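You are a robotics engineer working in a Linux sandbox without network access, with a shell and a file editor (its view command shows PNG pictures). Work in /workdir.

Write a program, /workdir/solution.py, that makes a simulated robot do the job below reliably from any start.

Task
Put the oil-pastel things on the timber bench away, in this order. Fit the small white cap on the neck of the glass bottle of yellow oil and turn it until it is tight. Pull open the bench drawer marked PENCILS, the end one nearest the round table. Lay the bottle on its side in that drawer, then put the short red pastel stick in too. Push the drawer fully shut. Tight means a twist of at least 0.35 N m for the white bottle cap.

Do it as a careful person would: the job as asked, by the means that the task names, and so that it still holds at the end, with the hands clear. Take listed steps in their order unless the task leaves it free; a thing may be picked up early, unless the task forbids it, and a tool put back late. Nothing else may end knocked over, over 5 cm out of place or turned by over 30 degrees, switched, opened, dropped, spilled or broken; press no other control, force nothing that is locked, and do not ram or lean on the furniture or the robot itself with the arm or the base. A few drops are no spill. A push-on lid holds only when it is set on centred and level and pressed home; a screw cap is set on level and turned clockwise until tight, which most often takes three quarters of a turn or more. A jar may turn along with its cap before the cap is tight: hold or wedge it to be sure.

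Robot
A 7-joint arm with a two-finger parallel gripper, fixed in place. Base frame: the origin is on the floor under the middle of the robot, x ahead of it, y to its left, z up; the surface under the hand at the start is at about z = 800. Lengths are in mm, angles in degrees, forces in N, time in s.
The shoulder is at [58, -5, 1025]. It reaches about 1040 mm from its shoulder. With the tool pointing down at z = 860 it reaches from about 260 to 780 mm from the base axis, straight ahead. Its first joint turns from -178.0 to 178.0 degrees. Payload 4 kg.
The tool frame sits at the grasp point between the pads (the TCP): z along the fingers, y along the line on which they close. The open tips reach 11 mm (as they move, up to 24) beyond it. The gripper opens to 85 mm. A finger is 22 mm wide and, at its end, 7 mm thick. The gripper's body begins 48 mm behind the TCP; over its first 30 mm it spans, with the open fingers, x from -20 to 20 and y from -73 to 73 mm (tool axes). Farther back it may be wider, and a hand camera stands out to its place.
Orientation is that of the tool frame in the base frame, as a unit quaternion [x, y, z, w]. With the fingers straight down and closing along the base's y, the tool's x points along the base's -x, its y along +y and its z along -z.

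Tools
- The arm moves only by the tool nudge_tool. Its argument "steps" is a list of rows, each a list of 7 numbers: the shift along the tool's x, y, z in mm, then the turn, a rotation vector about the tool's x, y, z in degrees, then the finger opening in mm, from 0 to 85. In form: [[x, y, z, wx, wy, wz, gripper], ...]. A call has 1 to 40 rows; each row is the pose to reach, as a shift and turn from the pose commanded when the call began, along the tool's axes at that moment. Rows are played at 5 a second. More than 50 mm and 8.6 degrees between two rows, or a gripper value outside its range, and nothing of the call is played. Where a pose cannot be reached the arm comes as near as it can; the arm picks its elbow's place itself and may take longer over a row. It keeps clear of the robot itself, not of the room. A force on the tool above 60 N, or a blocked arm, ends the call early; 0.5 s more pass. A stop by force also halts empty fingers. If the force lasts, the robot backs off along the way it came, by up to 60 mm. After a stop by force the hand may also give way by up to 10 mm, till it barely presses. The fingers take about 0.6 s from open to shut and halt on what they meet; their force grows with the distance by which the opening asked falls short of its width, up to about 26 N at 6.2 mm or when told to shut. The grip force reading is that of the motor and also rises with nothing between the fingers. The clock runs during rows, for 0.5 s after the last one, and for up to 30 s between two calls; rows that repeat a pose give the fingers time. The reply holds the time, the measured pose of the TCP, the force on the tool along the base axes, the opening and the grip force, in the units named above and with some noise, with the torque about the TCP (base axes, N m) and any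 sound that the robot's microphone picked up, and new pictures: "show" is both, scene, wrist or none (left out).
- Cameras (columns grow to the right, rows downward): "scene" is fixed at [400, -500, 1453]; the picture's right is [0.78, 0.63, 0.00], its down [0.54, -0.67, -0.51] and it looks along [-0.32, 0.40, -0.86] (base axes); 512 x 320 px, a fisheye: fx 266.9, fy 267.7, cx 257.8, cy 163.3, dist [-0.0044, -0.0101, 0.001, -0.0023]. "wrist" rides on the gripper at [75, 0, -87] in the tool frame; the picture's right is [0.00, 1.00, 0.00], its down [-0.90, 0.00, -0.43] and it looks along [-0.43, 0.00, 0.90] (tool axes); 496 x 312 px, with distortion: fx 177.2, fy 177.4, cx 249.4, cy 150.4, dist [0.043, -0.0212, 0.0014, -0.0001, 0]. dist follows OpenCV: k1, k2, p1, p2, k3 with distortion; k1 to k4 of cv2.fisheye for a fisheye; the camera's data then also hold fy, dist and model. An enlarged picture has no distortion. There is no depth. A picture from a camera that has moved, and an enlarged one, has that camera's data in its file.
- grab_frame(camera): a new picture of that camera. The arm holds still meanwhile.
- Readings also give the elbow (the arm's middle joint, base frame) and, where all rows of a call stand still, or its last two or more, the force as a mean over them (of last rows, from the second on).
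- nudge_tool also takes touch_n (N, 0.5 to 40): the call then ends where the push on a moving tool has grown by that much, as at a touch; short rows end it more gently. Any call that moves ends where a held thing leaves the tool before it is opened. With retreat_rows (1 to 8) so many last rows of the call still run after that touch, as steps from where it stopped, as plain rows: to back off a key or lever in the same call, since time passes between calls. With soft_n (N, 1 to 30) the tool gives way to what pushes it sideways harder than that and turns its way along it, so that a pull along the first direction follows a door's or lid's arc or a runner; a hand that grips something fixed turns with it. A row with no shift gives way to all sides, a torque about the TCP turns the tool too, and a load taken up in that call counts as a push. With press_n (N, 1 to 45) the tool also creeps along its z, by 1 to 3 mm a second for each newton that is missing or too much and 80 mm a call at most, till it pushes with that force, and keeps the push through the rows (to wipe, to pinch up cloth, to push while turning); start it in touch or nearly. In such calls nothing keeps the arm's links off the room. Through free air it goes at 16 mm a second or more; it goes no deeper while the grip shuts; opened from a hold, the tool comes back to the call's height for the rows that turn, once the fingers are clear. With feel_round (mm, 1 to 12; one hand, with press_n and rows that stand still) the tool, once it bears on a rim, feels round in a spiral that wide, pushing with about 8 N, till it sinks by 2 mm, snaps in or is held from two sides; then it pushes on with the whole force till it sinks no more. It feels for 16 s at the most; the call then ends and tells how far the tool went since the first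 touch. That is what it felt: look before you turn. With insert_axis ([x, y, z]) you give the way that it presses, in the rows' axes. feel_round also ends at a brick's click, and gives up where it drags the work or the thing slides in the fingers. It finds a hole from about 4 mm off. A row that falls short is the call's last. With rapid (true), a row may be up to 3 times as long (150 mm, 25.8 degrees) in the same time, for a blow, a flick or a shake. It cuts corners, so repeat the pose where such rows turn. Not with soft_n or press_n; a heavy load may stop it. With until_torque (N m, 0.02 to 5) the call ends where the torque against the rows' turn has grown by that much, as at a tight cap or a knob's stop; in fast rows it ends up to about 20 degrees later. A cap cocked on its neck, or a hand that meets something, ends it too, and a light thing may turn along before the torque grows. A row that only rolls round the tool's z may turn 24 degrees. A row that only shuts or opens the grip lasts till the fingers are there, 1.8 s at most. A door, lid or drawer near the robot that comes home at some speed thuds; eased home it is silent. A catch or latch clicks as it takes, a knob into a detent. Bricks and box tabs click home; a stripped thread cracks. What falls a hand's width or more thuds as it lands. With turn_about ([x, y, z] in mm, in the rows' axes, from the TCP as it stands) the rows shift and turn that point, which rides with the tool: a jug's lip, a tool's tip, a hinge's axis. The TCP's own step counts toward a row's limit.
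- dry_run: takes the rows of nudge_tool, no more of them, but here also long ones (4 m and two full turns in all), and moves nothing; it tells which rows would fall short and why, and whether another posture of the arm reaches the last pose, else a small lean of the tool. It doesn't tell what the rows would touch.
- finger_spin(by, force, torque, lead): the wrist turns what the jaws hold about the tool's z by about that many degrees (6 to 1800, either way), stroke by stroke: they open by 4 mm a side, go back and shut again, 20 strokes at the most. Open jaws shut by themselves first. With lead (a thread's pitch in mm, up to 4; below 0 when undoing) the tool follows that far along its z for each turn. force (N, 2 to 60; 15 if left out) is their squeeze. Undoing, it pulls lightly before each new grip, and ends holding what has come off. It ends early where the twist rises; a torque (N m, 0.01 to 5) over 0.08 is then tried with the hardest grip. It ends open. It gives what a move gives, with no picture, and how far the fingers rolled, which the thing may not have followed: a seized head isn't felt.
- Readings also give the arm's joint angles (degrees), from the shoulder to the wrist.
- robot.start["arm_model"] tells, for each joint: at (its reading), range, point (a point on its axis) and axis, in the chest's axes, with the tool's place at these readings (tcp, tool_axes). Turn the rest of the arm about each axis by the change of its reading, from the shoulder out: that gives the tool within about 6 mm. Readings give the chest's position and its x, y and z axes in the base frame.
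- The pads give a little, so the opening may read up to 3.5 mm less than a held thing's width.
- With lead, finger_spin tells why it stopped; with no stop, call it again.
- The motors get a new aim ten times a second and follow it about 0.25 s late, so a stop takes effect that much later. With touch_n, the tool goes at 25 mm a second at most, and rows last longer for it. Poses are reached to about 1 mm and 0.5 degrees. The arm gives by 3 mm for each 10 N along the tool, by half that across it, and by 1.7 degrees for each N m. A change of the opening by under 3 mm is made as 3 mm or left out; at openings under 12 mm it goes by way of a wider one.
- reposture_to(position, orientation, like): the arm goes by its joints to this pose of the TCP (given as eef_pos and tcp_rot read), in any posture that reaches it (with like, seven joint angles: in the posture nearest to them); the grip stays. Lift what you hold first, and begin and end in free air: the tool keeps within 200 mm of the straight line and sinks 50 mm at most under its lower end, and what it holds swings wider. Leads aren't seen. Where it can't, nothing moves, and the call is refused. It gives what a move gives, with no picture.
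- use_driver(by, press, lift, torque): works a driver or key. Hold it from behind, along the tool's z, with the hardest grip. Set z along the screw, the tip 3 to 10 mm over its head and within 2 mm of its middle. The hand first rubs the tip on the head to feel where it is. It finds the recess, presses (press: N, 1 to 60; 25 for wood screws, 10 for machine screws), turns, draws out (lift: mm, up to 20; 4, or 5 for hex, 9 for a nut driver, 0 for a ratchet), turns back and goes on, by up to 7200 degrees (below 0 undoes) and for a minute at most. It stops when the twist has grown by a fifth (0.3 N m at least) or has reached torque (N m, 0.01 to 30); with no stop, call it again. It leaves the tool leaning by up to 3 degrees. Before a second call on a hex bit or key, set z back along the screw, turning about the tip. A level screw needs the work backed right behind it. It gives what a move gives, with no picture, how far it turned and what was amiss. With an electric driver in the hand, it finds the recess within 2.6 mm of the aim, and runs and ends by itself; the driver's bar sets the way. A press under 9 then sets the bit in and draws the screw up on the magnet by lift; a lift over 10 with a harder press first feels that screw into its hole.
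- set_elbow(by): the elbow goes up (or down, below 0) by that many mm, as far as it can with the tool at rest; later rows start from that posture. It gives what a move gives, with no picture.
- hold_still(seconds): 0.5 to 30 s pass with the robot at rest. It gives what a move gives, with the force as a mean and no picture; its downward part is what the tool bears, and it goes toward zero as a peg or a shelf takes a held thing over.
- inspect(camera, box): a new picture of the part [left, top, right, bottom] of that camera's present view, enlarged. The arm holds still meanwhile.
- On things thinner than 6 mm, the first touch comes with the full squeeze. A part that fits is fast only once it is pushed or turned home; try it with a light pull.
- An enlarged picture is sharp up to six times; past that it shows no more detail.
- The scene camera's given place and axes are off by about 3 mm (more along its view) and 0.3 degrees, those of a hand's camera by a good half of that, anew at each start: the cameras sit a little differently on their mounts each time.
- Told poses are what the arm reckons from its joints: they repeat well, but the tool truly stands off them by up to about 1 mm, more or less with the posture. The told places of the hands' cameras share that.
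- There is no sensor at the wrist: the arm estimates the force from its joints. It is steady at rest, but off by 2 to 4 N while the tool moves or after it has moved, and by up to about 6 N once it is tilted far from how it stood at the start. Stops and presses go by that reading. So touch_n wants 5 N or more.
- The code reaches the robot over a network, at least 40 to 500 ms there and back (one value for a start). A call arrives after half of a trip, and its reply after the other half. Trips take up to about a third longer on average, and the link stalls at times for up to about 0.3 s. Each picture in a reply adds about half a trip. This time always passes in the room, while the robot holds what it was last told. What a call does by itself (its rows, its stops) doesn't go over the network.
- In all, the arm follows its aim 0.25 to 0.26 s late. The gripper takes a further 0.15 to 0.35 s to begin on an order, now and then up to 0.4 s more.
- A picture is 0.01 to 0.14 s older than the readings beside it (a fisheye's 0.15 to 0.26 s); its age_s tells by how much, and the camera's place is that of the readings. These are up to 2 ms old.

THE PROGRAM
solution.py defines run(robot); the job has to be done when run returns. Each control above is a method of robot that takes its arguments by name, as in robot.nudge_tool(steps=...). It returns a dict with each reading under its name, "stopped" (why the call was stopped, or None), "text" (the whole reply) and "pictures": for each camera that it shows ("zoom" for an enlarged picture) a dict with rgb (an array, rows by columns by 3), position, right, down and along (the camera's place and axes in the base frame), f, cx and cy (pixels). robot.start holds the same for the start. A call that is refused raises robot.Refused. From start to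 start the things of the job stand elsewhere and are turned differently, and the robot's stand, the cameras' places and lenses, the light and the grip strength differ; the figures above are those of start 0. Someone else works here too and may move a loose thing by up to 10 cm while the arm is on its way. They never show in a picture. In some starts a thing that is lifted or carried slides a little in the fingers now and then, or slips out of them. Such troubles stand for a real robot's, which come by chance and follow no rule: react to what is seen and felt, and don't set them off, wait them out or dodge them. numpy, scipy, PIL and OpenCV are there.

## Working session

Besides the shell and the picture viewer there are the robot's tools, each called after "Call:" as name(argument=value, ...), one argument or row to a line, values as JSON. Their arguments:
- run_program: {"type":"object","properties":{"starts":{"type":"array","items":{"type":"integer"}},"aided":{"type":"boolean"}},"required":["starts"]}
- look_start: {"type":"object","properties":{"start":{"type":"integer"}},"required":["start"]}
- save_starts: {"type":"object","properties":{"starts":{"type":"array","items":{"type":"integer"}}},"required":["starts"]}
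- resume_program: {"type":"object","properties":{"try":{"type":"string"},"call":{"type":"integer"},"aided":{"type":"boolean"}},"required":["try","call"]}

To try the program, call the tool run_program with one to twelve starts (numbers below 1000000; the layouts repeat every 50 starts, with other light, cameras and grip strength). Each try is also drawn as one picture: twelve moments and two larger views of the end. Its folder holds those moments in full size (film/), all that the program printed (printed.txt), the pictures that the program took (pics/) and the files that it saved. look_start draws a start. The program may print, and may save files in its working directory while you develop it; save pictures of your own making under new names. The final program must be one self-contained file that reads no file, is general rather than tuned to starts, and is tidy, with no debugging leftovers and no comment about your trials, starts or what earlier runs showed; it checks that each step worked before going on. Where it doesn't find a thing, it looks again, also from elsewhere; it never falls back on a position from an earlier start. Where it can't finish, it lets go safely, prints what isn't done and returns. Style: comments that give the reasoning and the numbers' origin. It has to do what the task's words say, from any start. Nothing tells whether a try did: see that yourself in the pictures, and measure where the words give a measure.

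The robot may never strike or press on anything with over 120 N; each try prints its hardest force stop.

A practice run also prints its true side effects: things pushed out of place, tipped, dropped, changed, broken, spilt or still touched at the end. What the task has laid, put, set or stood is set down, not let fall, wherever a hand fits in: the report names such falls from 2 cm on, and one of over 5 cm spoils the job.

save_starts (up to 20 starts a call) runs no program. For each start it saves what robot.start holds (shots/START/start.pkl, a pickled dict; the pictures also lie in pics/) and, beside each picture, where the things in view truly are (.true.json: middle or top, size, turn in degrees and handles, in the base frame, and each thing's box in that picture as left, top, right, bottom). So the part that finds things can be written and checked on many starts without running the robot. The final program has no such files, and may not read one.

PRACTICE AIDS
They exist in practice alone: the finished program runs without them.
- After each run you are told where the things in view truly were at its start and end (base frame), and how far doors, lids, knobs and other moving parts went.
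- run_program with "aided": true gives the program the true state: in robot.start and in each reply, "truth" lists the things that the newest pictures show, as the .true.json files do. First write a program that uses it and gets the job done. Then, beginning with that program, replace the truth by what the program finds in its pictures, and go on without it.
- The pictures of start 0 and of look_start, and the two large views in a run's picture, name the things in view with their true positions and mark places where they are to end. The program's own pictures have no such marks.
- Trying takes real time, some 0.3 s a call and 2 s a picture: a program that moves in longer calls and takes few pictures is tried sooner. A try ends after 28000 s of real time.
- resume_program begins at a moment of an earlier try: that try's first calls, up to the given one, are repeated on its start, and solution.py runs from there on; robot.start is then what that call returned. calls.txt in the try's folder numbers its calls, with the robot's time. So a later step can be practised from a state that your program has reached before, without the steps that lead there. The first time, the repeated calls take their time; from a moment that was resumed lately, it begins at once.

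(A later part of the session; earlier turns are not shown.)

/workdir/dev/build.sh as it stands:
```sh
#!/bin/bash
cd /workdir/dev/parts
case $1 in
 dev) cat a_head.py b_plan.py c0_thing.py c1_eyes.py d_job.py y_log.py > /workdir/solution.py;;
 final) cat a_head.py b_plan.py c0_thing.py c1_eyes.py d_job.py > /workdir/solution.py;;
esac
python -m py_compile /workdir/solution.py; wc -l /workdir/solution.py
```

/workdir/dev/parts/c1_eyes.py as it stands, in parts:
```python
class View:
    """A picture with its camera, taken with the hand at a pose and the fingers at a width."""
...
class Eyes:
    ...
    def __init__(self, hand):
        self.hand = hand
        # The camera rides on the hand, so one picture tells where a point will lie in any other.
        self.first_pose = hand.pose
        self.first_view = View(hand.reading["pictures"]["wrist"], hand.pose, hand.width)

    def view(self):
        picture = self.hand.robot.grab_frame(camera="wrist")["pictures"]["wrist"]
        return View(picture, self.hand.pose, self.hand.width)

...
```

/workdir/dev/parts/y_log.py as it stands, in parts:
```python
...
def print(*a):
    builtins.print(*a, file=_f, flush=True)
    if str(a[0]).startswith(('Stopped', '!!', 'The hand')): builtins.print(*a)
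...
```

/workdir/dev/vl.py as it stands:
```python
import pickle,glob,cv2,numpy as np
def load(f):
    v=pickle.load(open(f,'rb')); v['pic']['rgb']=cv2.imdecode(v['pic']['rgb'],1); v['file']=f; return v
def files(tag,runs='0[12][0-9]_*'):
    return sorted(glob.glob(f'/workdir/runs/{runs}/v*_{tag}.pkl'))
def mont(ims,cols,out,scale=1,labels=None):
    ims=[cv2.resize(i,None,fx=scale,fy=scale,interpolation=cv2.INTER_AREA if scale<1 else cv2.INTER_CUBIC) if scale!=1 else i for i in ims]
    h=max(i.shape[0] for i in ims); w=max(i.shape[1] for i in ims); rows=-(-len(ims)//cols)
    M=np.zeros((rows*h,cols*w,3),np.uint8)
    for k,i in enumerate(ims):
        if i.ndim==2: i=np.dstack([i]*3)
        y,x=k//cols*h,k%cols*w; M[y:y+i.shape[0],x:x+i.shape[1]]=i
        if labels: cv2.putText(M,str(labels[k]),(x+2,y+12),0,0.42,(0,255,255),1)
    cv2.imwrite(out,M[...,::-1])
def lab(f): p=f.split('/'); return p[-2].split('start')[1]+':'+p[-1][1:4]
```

Call:
run_program(
  starts=[221,222,223,224,225,226,227,228,229,230,231,270],
)

```text
start 221: the program ran to its end; ended at 322 s after 174 calls; force stops 0; side effects: none; picture: runs/040_start221/film.png
truly, at the start (base frame, mm): linseed oil bottle middle [524.0, 443.0, 871.0], turned 3.0 degrees; pencils drawer middle [647.0, 367.0, 670.0], slid to 0.0 (shut 0.0, open 340.0); dark red pastel middle [793.0, 425.0, 806.0], turned 6.0 degrees
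truly, at the end (base frame, mm): pencils drawer middle [647.0, 367.0, 670.0], slid to -0.0 (shut 0.0, open 340.0)
truly, parts that move: pencils drawer slides from 0 (shut) to 340 (open) mm: 0 at the start, 0 to 275.4 on the way, -0 at the end; rags drawer slides from 0 (shut) to 340 (open) mm: 0 at the start, 0 to 0 on the way, 0 at the end

start 222: the program ran to its end; ended at 428 s after 205 calls; force stops 0; side effects: none; picture: runs/040_start222/film.png
truly, at the start (base frame, mm): linseed oil bottle middle [872.0, 100.0, 871.0], turned 45.0 degrees; pencils drawer middle [799.0, -237.0, 670.0], slid to 0.0 (shut 0.0, open 340.0); dark red pastel middle [712.0, -272.0, 806.0], turned -6.0 degrees; white bottle cap middle [622.0, -156.0, 811.0], turned -45.0 degrees
truly, at the end (base frame, mm): pencils drawer middle [799.0, -237.0, 670.0], slid to -0.0 (shut 0.0, open 340.0)
truly, parts that move: pencils drawer slides from 0 (shut) to 340 (open) mm: 0 at the start, 0 to 295.3 on the way, -0 at the end; rags drawer slides from 0 (shut) to 340 (open) mm: 0 at the start, 0 to 0 on the way, 0 at the end
!! again bottle [ 531.7 -450.   667. ] [ 540.7 -461.   667. ]

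start 223: the program ran to its end; ended at 307 s after 177 calls; force stops 0; side effects: none; picture: runs/040_start223/film.png
truly, at the start (base frame, mm): linseed oil bottle middle [724.0, 553.0, 871.0], turned -101.0 degrees; pencils drawer middle [597.0, 367.0, 670.0], slid to 0.0 (shut 0.0, open 340.0); dark red pastel middle [614.0, 129.0, 806.0], turned -78.0 degrees; white bottle cap middle [530.0, 550.0, 811.0], turned -90.0 degrees
truly, at the end (base frame, mm): pencils drawer middle [597.0, 367.0, 670.0], slid to -0.0 (shut 0.0, open 340.0)
truly, parts that move: pencils drawer slides from 0 (shut) to 340 (open) mm: 0 at the start, 0 to 226.4 on the way, -0 at the end; rags drawer slides from 0 (shut) to 340 (open) mm: 0 at the start, 0 to 0 on the way, 0 at the end

start 224: the program ran to its end; ended at 355 s after 168 calls; force stops 0; side effects: none; picture: runs/040_start224/film.png
truly, at the start (base frame, mm): linseed oil bottle middle [805.0, 241.0, 871.0], turned -162.0 degrees; pencils drawer middle [647.0, 317.0, 670.0], slid to 0.0 (shut 0.0, open 340.0); dark red pastel middle [620.0, 233.0, 806.0], turned -49.0 degrees; white bottle cap middle [580.0, 500.0, 811.0], turned -90.0 degrees
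truly, at the end (base frame, mm): pencils drawer middle [647.0, 317.0, 670.0], slid to 0.0 (shut 0.0, open 340.0)
truly, parts that move: pencils drawer slides from 0 (shut) to 340 (open) mm: 0 at the start, 0 to 278 on the way, 0 at the end; rags drawer slides from 0 (shut) to 340 (open) mm: 0 at the start, 0 to 0 on the way, 0 at the end; easel board turns from 0 (shut) to 65 (open) degrees: -0 at the start, -0 to -0 on the way, -0 at the end; stamps drawer slides from 0 (shut) to 340 (open) mm: 0 at the start, 0 to 0 on the way, 0 at the end

start 225: the program ran to its end; ended at 369 s after 198 calls; force stops 0; side effects: none; picture: runs/040_start225/film.png
truly, at the start (base frame, mm): linseed oil bottle middle [646.0, -792.0, 871.0], turned -171.0 degrees; pencils drawer middle [399.0, -728.0, 670.0], slid to 0.0 (shut 0.0, open 340.0); dark red pastel middle [142.0, -886.0, 806.0], turned -150.0 degrees
truly, at the end (base frame, mm): pencils drawer middle [399.0, -728.0, 670.0], slid to -0.0 (shut 0.0, open 340.0)
truly, parts that move: pencils drawer slides from 0 (shut) to 340 (open) mm: 0 at the start, 0 to 299.1 on the way, -0 at the end; rags drawer slides from 0 (shut) to 340 (open) mm: 0 at the start, 0 to 0 on the way, 0 at the end; stamps drawer slides from 0 (shut) to 340 (open) mm: 0 at the start, 0 to 0 on the way, 0 at the end

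start 226: the program ran to its end; ended at 328 s after 169 calls; force stops 0; side effects: none; picture: runs/040_start226/film.png
truly, at the start (base frame, mm): linseed oil bottle middle [716.0, -35.0, 871.0], turned -16.0 degrees; pencils drawer middle [682.0, -304.0, 670.0], slid to 0.0 (shut 0.0, open 340.0); dark red pastel middle [766.0, -361.0, 806.0], turned -139.0 degrees
truly, at the end (base frame, mm): pencils drawer middle [682.0, -304.0, 670.0], slid to -0.0 (shut 0.0, open 340.0)
truly, parts that move: pencils drawer slides from 0 (shut) to 340 (open) mm: 0 at the start, 0 to 299.1 on the way, -0 at the end; rags drawer slides from 0 (shut) to 340 (open) mm: 0 at the start, 0 to 0 on the way, 0 at the end

start 227: the program ran to its end; ended at 355 s after 182 calls; force stops 0; side effects: none; picture: runs/040_start227/film.png
truly, at the start (base frame, mm): linseed oil bottle middle [507.0, -675.0, 871.0], turned -134.0 degrees; pencils drawer middle [317.0, -597.0, 670.0], slid to 0.0 (shut 0.0, open 340.0); dark red pastel middle [237.0, -636.0, 806.0], turned -118.0 degrees
truly, at the end (base frame, mm): pencils drawer middle [317.0, -597.0, 670.0], slid to -0.0 (shut 0.0, open 340.0)
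truly, parts that move: pencils drawer slides from 0 (shut) to 340 (open) mm: 0 at the start, 0 to 259.1 on the way, -0 at the end; rags drawer slides from 0 (shut) to 340 (open) mm: 0 at the start, 0 to 0 on the way, 0 at the end; easel board turns from 0 (shut) to 65 (open) degrees: -0 at the start, -0 to -0 on the way, -0 at the end

start 228: the program ran to its end; ended at 321 s after 157 calls; force stops 0; side effects: none; picture: runs/040_start228/film.png
truly, at the start (base frame, mm): linseed oil bottle middle [296.0, -853.0, 871.0], turned -29.0 degrees; pencils drawer middle [268.0, -597.0, 670.0], slid to 0.0 (shut 0.0, open 340.0); dark red pastel middle [183.0, -496.0, 806.0], turned 38.0 degrees
truly, at the end (base frame, mm): pencils drawer middle [268.0, -597.0, 670.0], slid to 0.0 (shut 0.0, open 340.0)
truly, parts that move: pencils drawer slides from 0 (shut) to 340 (open) mm: 0 at the start, 0 to 258.6 on the way, 0 at the end; rags drawer slides from 0 (shut) to 340 (open) mm: 0 at the start, 0 to 0 on the way, 0 at the end; easel board turns from 0 (shut) to 65 (open) degrees: -0 at the start, -0 to -0 on the way, -0 at the end

start 229: the program ran to its end; ended at 311 s after 167 calls; force stops 0; side effects: none; picture: runs/040_start229/film.png
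truly, at the start (base frame, mm): linseed oil bottle middle [397.0, -839.0, 871.0], turned -91.0 degrees; pencils drawer middle [317.0, -647.0, 670.0], slid to 0.0 (shut 0.0, open 340.0); dark red pastel middle [244.0, -805.0, 806.0], turned -22.0 degrees
truly, at the end (base frame, mm): pencils drawer middle [317.0, -647.0, 670.0], slid to -0.0 (shut 0.0, open 340.0)
truly, parts that move: pencils drawer slides from 0 (shut) to 340 (open) mm: 0 at the start, 0 to 299 on the way, -0 at the end; rags drawer slides from 0 (shut) to 340 (open) mm: 0 at the start, 0 to 0 on the way, 0 at the end; easel board turns from 0 (shut) to 65 (open) degrees: -0 at the start, -0 to -0 on the way, -0 at the end

start 230: the program ran to its end; ended at 375 s after 199 calls; force stops 0; side effects: none; picture: runs/040_start230/film.png
truly, at the start (base frame, mm): linseed oil bottle middle [650.0, -387.0, 871.0], turned -28.0 degrees; pencils drawer middle [682.0, -304.0, 670.0], slid to 0.0 (shut 0.0, open 340.0); dark red pastel middle [648.0, -274.0, 806.0], turned -93.0 degrees
truly, at the end (base frame, mm): pencils drawer middle [682.0, -304.0, 670.0], slid to -0.0 (shut 0.0, open 340.0)
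truly, parts that move: pencils drawer slides from 0 (shut) to 340 (open) mm: 0 at the start, 0 to 298.3 on the way, -0 at the end; rags drawer slides from 0 (shut) to 340 (open) mm: 0 at the start, 0 to 0 on the way, 0 at the end

start 231: the program ran to its end; ended at 322 s after 175 calls; force stops 0; side effects: none; picture: runs/040_start231/film.png
truly, at the start (base frame, mm): linseed oil bottle middle [569.0, 645.0, 871.0], turned -65.0 degrees; pencils drawer middle [733.0, 397.0, 670.0], slid to 0.0 (shut 0.0, open 340.0); dark red pastel middle [763.0, 557.0, 806.0], turned -165.0 degrees; white bottle cap middle [550.0, 330.0, 811.0], turned 0.0 degrees
truly, at the end (base frame, mm): pencils drawer middle [733.0, 397.0, 670.0], slid to 0.0 (shut 0.0, open 340.0)
truly, parts that move: pencils drawer slides from 0 (shut) to 340 (open) mm: 0 at the start, 0 to 297.4 on the way, 0 at the end; rags drawer slides from 0 (shut) to 340 (open) mm: 0 at the start, 0 to 0 on the way, 0 at the end; easel board turns from 0 (shut) to 65 (open) degrees: -0 at the start, -0 to -0 on the way, -0 at the end

start 270: the program ran to its end; ended at 416 s after 190 calls; force stops 0; side effects: none; picture: runs/040_start270/film.png
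truly, at the start (base frame, mm): linseed oil bottle middle [374.0, -834.0, 871.0], turned -77.0 degrees; pencils drawer middle [367.0, -647.0, 670.0], slid to 0.0 (shut 0.0, open 340.0); dark red pastel middle [390.0, -689.0, 806.0], turned 95.0 degrees
truly, at the end (base frame, mm): pencils drawer middle [367.0, -647.0, 670.0], slid to -0.0 (shut 0.0, open 340.0)
truly, parts that move: pencils drawer slides from 0 (shut) to 340 (open) mm: 0 at the start, 0 to 299.4 on the way, -0 at the end; rags drawer slides from 0 (shut) to 340 (open) mm: 0 at the start, 0 to 0 on the way, 0 at the end
```

```bash
cd /workdir/dev; python - <<'E'
p='/workdir/dev/parts/c1_eyes.py'
s=open(p).read()
old='''        self.first_pose = hand.pose
        self.first_view = View(hand.reading["pictures"]["wrist"], hand.pose, hand.width)
'''
new='''        self.first_pose, self.first_view = hand.pose, self.view()
'''
assert old in s
open(p,'w').write(s.replace(old,new))
E
grep -H -B3 -A4 "grip<pick<move_on_bench.* w 6[2-5]\.[0-9] 2[0-9]" ../runs/040*/log.txt | cut -c1-190; for d in ../runs/038_* ../runs/040_*; do echo $d $(grep -i "torque " $d/log.txt | grep -v '^[0-9]' | tr '\n' ' '); done; cat ends.py
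```

```text
../runs/040_start231/log.txt-132 t238 feel<pick<move_on_bench<rearrange<put_pastel p [758.0, 561.2, 823.8] F [1.3, 2.0, 1.1] M [-0.33, 0.6, -0.29] w 85.2 0.0 j [46, 76, 5, 25, 21, 45, -41] 
../runs/040_start231/log.txt-133 t239 go<settle<pick<move_on_bench<rearrange<put_pastel p [758.8, 562.0, 824.5] F [0.3, 1.4, 0.5] M [-0.2, 0.52, -0.21] w 85.2 0.0 j [46, 76, 4, 25, 20, 45, -
../runs/040_start231/log.txt-134 t240 go<settle<pick<move_on_bench<rearrange<put_pastel p [758.3, 560.5, 824.2] F [1.3, 2.0, 0.3] M [-0.22, 0.63, -0.28] w 85.2 0.0 j [46, 76, 5, 25, 21, 45, 
../runs/040_start231/log.txt:135 t242 grip<pick<move_on_bench<rearrange<put_pastel p [758.5, 560.4, 824.6] F [1.7, 2.3, 2.2] M [-0.33, 0.63, -0.34] w 63.9 27.5 j [46, 76, 5, 25, 21, 45, -41]
../runs/040_start231/log.txt-136 t243 go<move_on_bench<rearrange<put_pastel p [758.4, 560.6, 837.1] F [0.2, 1.9, -0.9] M [-0.12, 0.32, -0.39] w 63.9 28.0 j [46, 76, 4, 25, 20, 46, -40] 
../runs/040_start231/log.txt-137 t248 go<move_on_bench<rearrange<put_pastel p [544.6, 323.2, 838.4] F [1.6, 3.5, -0.2] M [-0.29, 0.51, -0.56] w 63.9 27.7 j [71, 43, 39, 115, 26, -7, -64] 
../runs/040_start231/log.txt-138 t250 feel<set_down<move_on_bench<rearrange<put_pastel p [544.0, 322.6, 825.2] F [1.0, 1.6, 1.9] M [-0.24, 0.49, -0.43] w 63.9 27.0 j [71, 45, 39, 116, 25, -9
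../runs/040_start231/log.txt-139 t252 grip<set_down<move_on_bench<rearrange<put_pastel p [544.0, 322.6, 825.2] F [1.2, 1.7, 1.1] M [-0.2, 0.49, -0.42] w 84.8 0.0 j [71, 45, 39, 116, 25, -9, 
../runs/038_start209 TORQUE 0.37 TORQUE 0.41
../runs/038_start210 TORQUE 0.45
../runs/038_start211 !! torque 0.35 TORQUE 0.61
../runs/038_start212 TORQUE 0.4 TORQUE 0.54
../runs/038_start213 TORQUE 0.35 TORQUE 0.42
../runs/038_start214 TORQUE 0.46
../runs/038_start215 TORQUE 0.44
../runs/038_start216 TORQUE 0.49
../runs/038_start217 TORQUE 0.54
../runs/038_start218 TORQUE 0.52
../runs/038_start219 TORQUE 0.5
../runs/038_start220 TORQUE 0.39 TORQUE 0.36 TORQUE 0.5
../runs/040_start221 TORQUE 0.47
../runs/040_start222 TORQUE 0.36 TORQUE 0.4 TORQUE 0.45
../runs/040_start223 TORQUE 0.45
../runs/040_start224 TORQUE 0.55
../runs/040_start225 TORQUE 0.38 TORQUE 0.48
../runs/040_start226 TORQUE 0.54
../runs/040_start227 TORQUE 0.36 TORQUE 0.42
../runs/040_start228 TORQUE 0.45
../runs/040_start229 TORQUE 0.53
../runs/040_start230 TORQUE 0.43 TORQUE 0.41
../runs/040_start231 TORQUE 0.44
../runs/040_start270 TORQUE 0.43
from vl import *
import sys,re
ims=[];labs=[]
for d in sorted(glob.glob('/workdir/runs/%s_*'%sys.argv[1])):
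    log=open(d+'/log.txt').read().split('\n')
    for key in sys.argv[2:]:
        hit=[i for i,l in enumerate(log) if l.endswith(key) and 'PIC zoom' in l]
        if not hit: continue
        i=hit[-1]; n=int(log[i].split()[0]); v=load(glob.glob(f'{d}/v{n:03d}_*')[0])
        m=re.search(r'score (\S+)',log[i+1]); ims.append(cv2.resize(v['pic']['rgb'],(310,195),interpolation=cv2.INTER_AREA)); labs.append(lab(v['file'])+' '+(m.group(1) if m else ''))
mont(ims,4,'/workdir/view/m.png',1,labs)
```

```bash
cd /workdir/dev; ls ../runs/040_start221 | grep -v pkl; python ends.py 040 "close_look<find_again<lay_bottle" "close_look<find_again<look_again<put_pastel"; python - <<'E'
import re,glob,numpy as np
T={209:(808,-247,694,-443),210:(575,255,766,329),211:(765,480,615,337),212:(618,584,602,221),213:(853,-26,820,-213),214:(902,-71,682,-277),215:(591,-234,812,-126),216:(153,981,202,859),217:(803,360,646,532),218:(618,639,954,420),220:(374,-834,390,-689),221:(524,443,793,425),222:(872,100,712,-272),223:(724,553,614,129),224:(805,241,620,233),225:(646,-792,142,-886),226:(716,-35,766,-361),227:(507,-675,237,-636),228:(296,-853,183,-496),229:(397,-839,244,-805),230:(650,-387,648,-274),231:(569,645,763,557)}
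for s,t in T.items():
    L=open(glob.glob(f'/workdir/runs/0[34]*_start{s}/log.txt')[-1] if s!=215 else '/workdir/runs/038_start215/log.txt').read()
    o=[]
    for n,p in (('bottle',t[:2]),('pastel',t[2:])):
        m=[x for x in re.findall(r'LOOK '+n+r' \[\s*(\S+)\s+(\S+)\s.*score (\S+)',L) if float(x[2])>0.45][0]
        o.append(round(float(np.hypot(float(m[0])-p[0],float(m[1])-p[1])),1))
    print(s,o,end='; ')
E
```

```text
calls.txt
film
film.png
log.txt
pics
printed.txt
solution.py
209 [4.6, 3.8]; 210 [1.5, 1.8]; 211 [1.6, 0.4]; 212 [2.1, 0.9]; 213 [4.4, 4.4]; 214 [3.5, 3.1]; 215 [2.0, 1.9]; 216 [2.8, 2.2]; 217 [2.5, 2.5]; 218 [1.1, 2.1]; 220 [3.6, 3.8]; 221 [2.8, 2.9]; 222 [4.8, 2.7]; 223 [3.6, 1.8]; 224 [1.7, 0.1]; 225 [2.4, 2.1]; 226 [3.5, 1.3]; 227 [3.5, 3.9]; 228 [1.1, 0.7]; 229 [4.3, 4.8]; 230 [1.7, 1.8]; 231 [4.9, 5.9]; 
```

View /workdir/view/m.png

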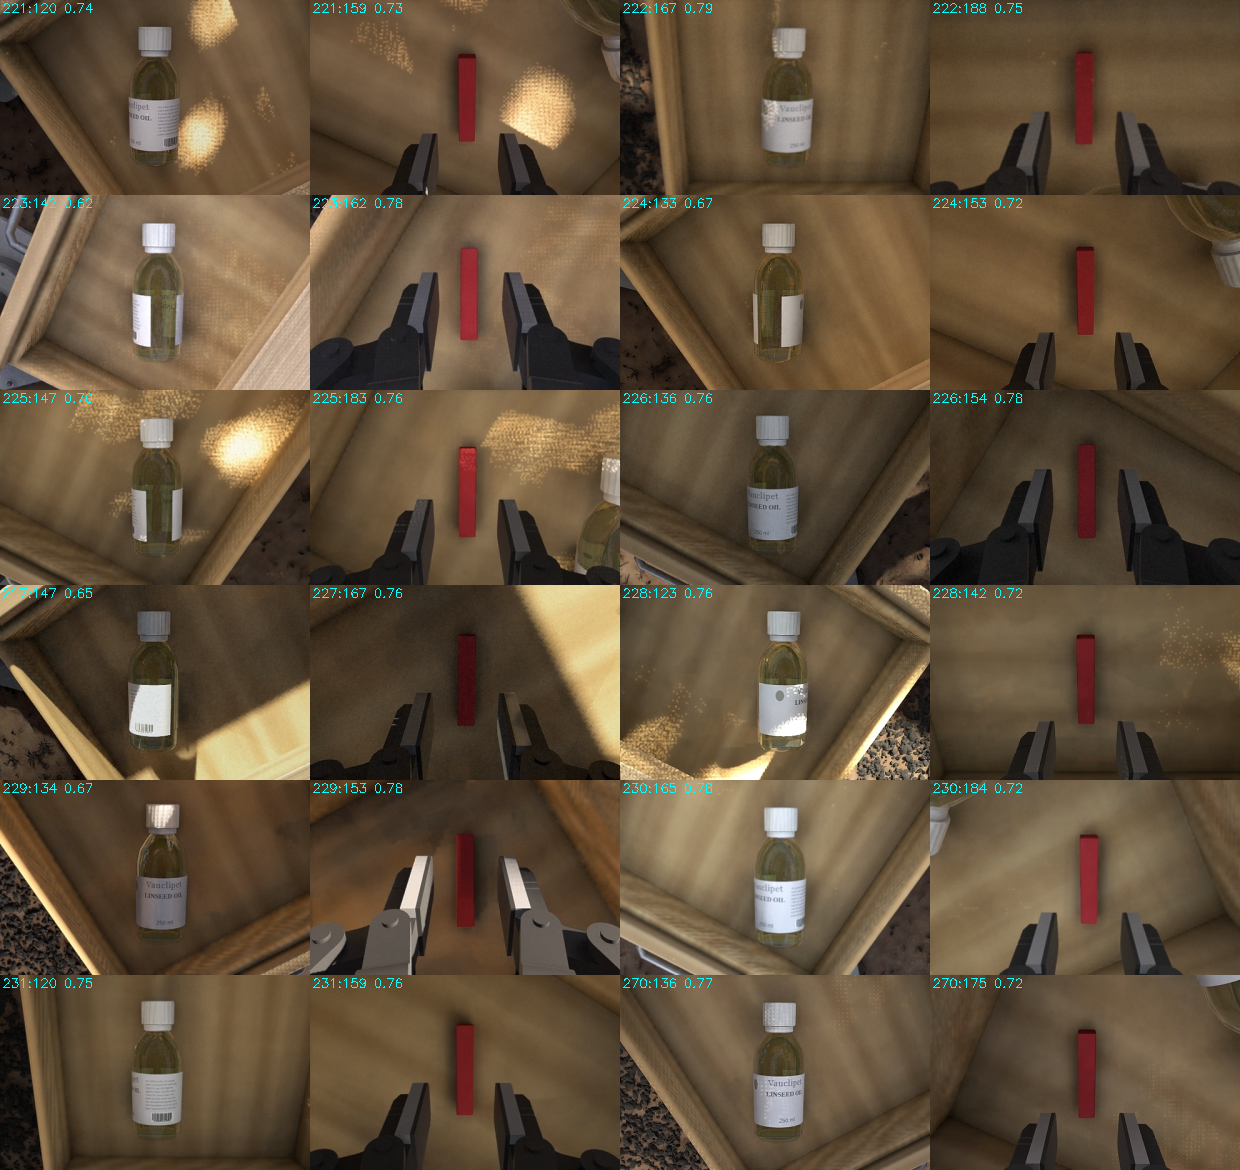

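```bash
cd /workdir/dev; ./build.sh final; cd ..; awk 'length>120' solution.py | wc -l; python -m pyflakes solution.py 2>&1 | head; python - <<'E'
import ast,re,collections
src=open('/workdir/solution.py').read(); t=ast.parse(src)
defs=[n.name for n in ast.walk(t) if isinstance(n,(ast.FunctionDef,ast.ClassDef))]
for n in t.body:
    if isinstance(n,ast.Assign):
        for x in ast.walk(n.targets[0]):
            if isinstance(x,ast.Name): defs.append(x.id)
uses=collections.Counter([n.id for n in ast.walk(t) if isinstance(n,ast.Name) and isinstance(n.ctx,ast.Load)]+[n.attr for n in ast.walk(t) if isinstance(n,ast.Attribute) and isinstance(n.ctx,ast.Load)])
print('unused',[d for d in defs if not uses[d]])
print('attrs unused',{n.attr for n in ast.walk(t) if isinstance(n,ast.Attribute) and isinstance(n.ctx,ast.Store) and not uses[n.attr]})
E
grep -n -i "start\|trial\|run \|runs\|debug\|truth\|open(\|print" solution.py; head -c 1500 runs/040_start221/calls.txt; cat dev/fk.sh
```

```text
1638 /workdir/solution.py
0
python3.13: No module named pyflakes
unused ['run', '__init__', '__init__', '__init__', '__init__', '__init__']
attrs unused set()
135:def rod(start, end, radius):
136:    start, span = np.asarray(start, float), np.subtract(end, start)
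139:        part = np.clip((points - start) @ span / (span @ span), 0, 1)
140:        return np.linalg.norm(points - start - part[..., None] * span, axis=-1) - radius
158:WRIST_BEHIND_TCP = 309.5          # from robot.start["arm_model"]
181:    def __init__(self, start):
182:        model = start["arm_model"]
183:        chest = make_pose(start["chest position"], np.array(start["chest axes"]).T)
277:            starts, owner = self.postures(chains[:, 0])
278:            room = self.play(chains[owner], starts, obstacles, openings[owner])
280:                effort = 0.02 * np.abs(starts - now).max(axis=1) + 0.04 * np.abs(starts[:, 2])
282:                return batch[owner[best]], starts[best]
335:        self.planner = Planner(robot.start)
336:        self.reading = robot.start
490:    def footprint(self):
505:                self.heading + np.degrees(shifts[..., 2] / self.footprint) * self.lying)
520:        return np.linalg.norm(other.middle - self.middle) + np.radians(abs(self.turn_to(other))) * self.footprint
599:def climb(score, start, reach, finest):
604:            tries = start + 0.5 * reach * steps
606:            start = tries[np.argmax(scores)]
610:            return start, scores.max()
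762:                        for swing in np.radians(angles) * thing.footprint])
854:            start = shifts[np.argmax(rate(view, thing, shifts, 1.5, outline))]
855:            best, score = climb(lambda tries, reach: rate(view, thing, tries, reach, outline), start, 1.0, 0.25)
873:            start = shifts[np.argmax(score(shifts, 3.0))]
874:            best, quality = climb(score, start, 2.0, max(1.0, view.pixel_size(expected)))
1180:            track = rod(foot, spot, thing.footprint + 12)
1181:            crossed = {other.name for other in others if track(at_height(other.middle, BENCH_Z)) < other.footprint}
1634:        print(f"Stopped: {trouble}. Not done: {', '.join(name for name, _ in steps)}.")
1638:            print("The hand couldn't be taken clear.")
1 7.9 s reposture_to
2 8.0 s grab_frame
3 11.4 s reposture_to
4 11.5 s grab_frame
5 15.0 s reposture_to
6 15.1 s grab_frame
7 18.6 s reposture_to
8 21.4 s reposture_to
9 21.5 s grab_frame
10 22.4 s reposture_to
11 22.5 s grab_frame
12 23.1 s inspect
13 23.7 s inspect
14 25.9 s inspect
15 31.0 s reposture_to
16 32.8 s nudge_tool
17 32.9 s inspect
18 34.8 s nudge_tool
19 34.9 s inspect
20 35.8 s nudge_tool
21 37.0 s nudge_tool
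22 37.1 s inspect
23 39.4 s nudge_tool
24 40.3 s nudge_tool
25 42.1 s nudge_tool
26 43.7 s nudge_tool
27 44.9 s nudge_tool
28 47.5 s nudge_tool
29 51.7 s nudge_tool
30 54.1 s nudge_tool
31 55.3 s nudge_tool
32 59.6 s nudge_tool
33 61.2 s nudge_tool
34 63.0 s nudge_tool
35 64.6 s nudge_tool
36 72.0 s reposture_to
37 73.2 s nudge_tool
38 73.3 s inspect
39 75.2 s nudge_tool
40 75.3 s inspect
41 76.4 s nudge_tool
42 77.6 s nudge_tool
43 77.7 s inspect
44 80.0 s nudge_tool
45 80.8 s nudge_tool
46 82.4 s nudge_tool
47 83.4 s nudge_tool
48 85.2 s nudge_tool
49 88.2 s nudge_tool
50 88.3 s inspect
51 89.3 s nudge_tool
52 89.4 s inspect
53 90.3 s nudge_tool
54 93.3 s nudge_tool
55 95.2 s nudge_tool
56 102.7 s nudge_tool
57 104.9 s nudge_tool
58 106.9 s nudge_tool
59 110.1 s nudge_tool
60 111.7 s nudge_tool
61 113.3 s nudge_tool
62 114.9 s nudge_tool
63 116.5 s nudge_tool
64 117.3 s nudge_tool
65 119.4 s nudge_tool
66 121.0 s nudge_tool
67 122.6 s nudge_tool
68 124.2 s nudge_tool
69 125.8 s nudge_tool
70 127.4 s nudge_tool
71 129.0 s nudge_tool
72 130.6 s nudge_tool#!/bin/bash
# fk.sh A B : run fake on A..B in two halves
export OMP_NUM_THREADS=1; M=$(( ($1+$2)/2 ))
(python /workdir/dev/fake.py $(seq $1 $M | awk '$1%50<40') > /tmp/a.txt 2>&1 &  python /workdir/dev/fake.py $(seq $((M+1)) $2 | awk '$1%50<40') > /tmp/b.txt 2>&1; wait)
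cat /tmp/a.txt /tmp/b.txt | sed -E 's/ Not done.*//' | cut -c1-240
```

```bash
cd /workdir/dev; ./build.sh dev; cp -r parts old/parts_041
```

```text
1695 /workdir/solution.py
```

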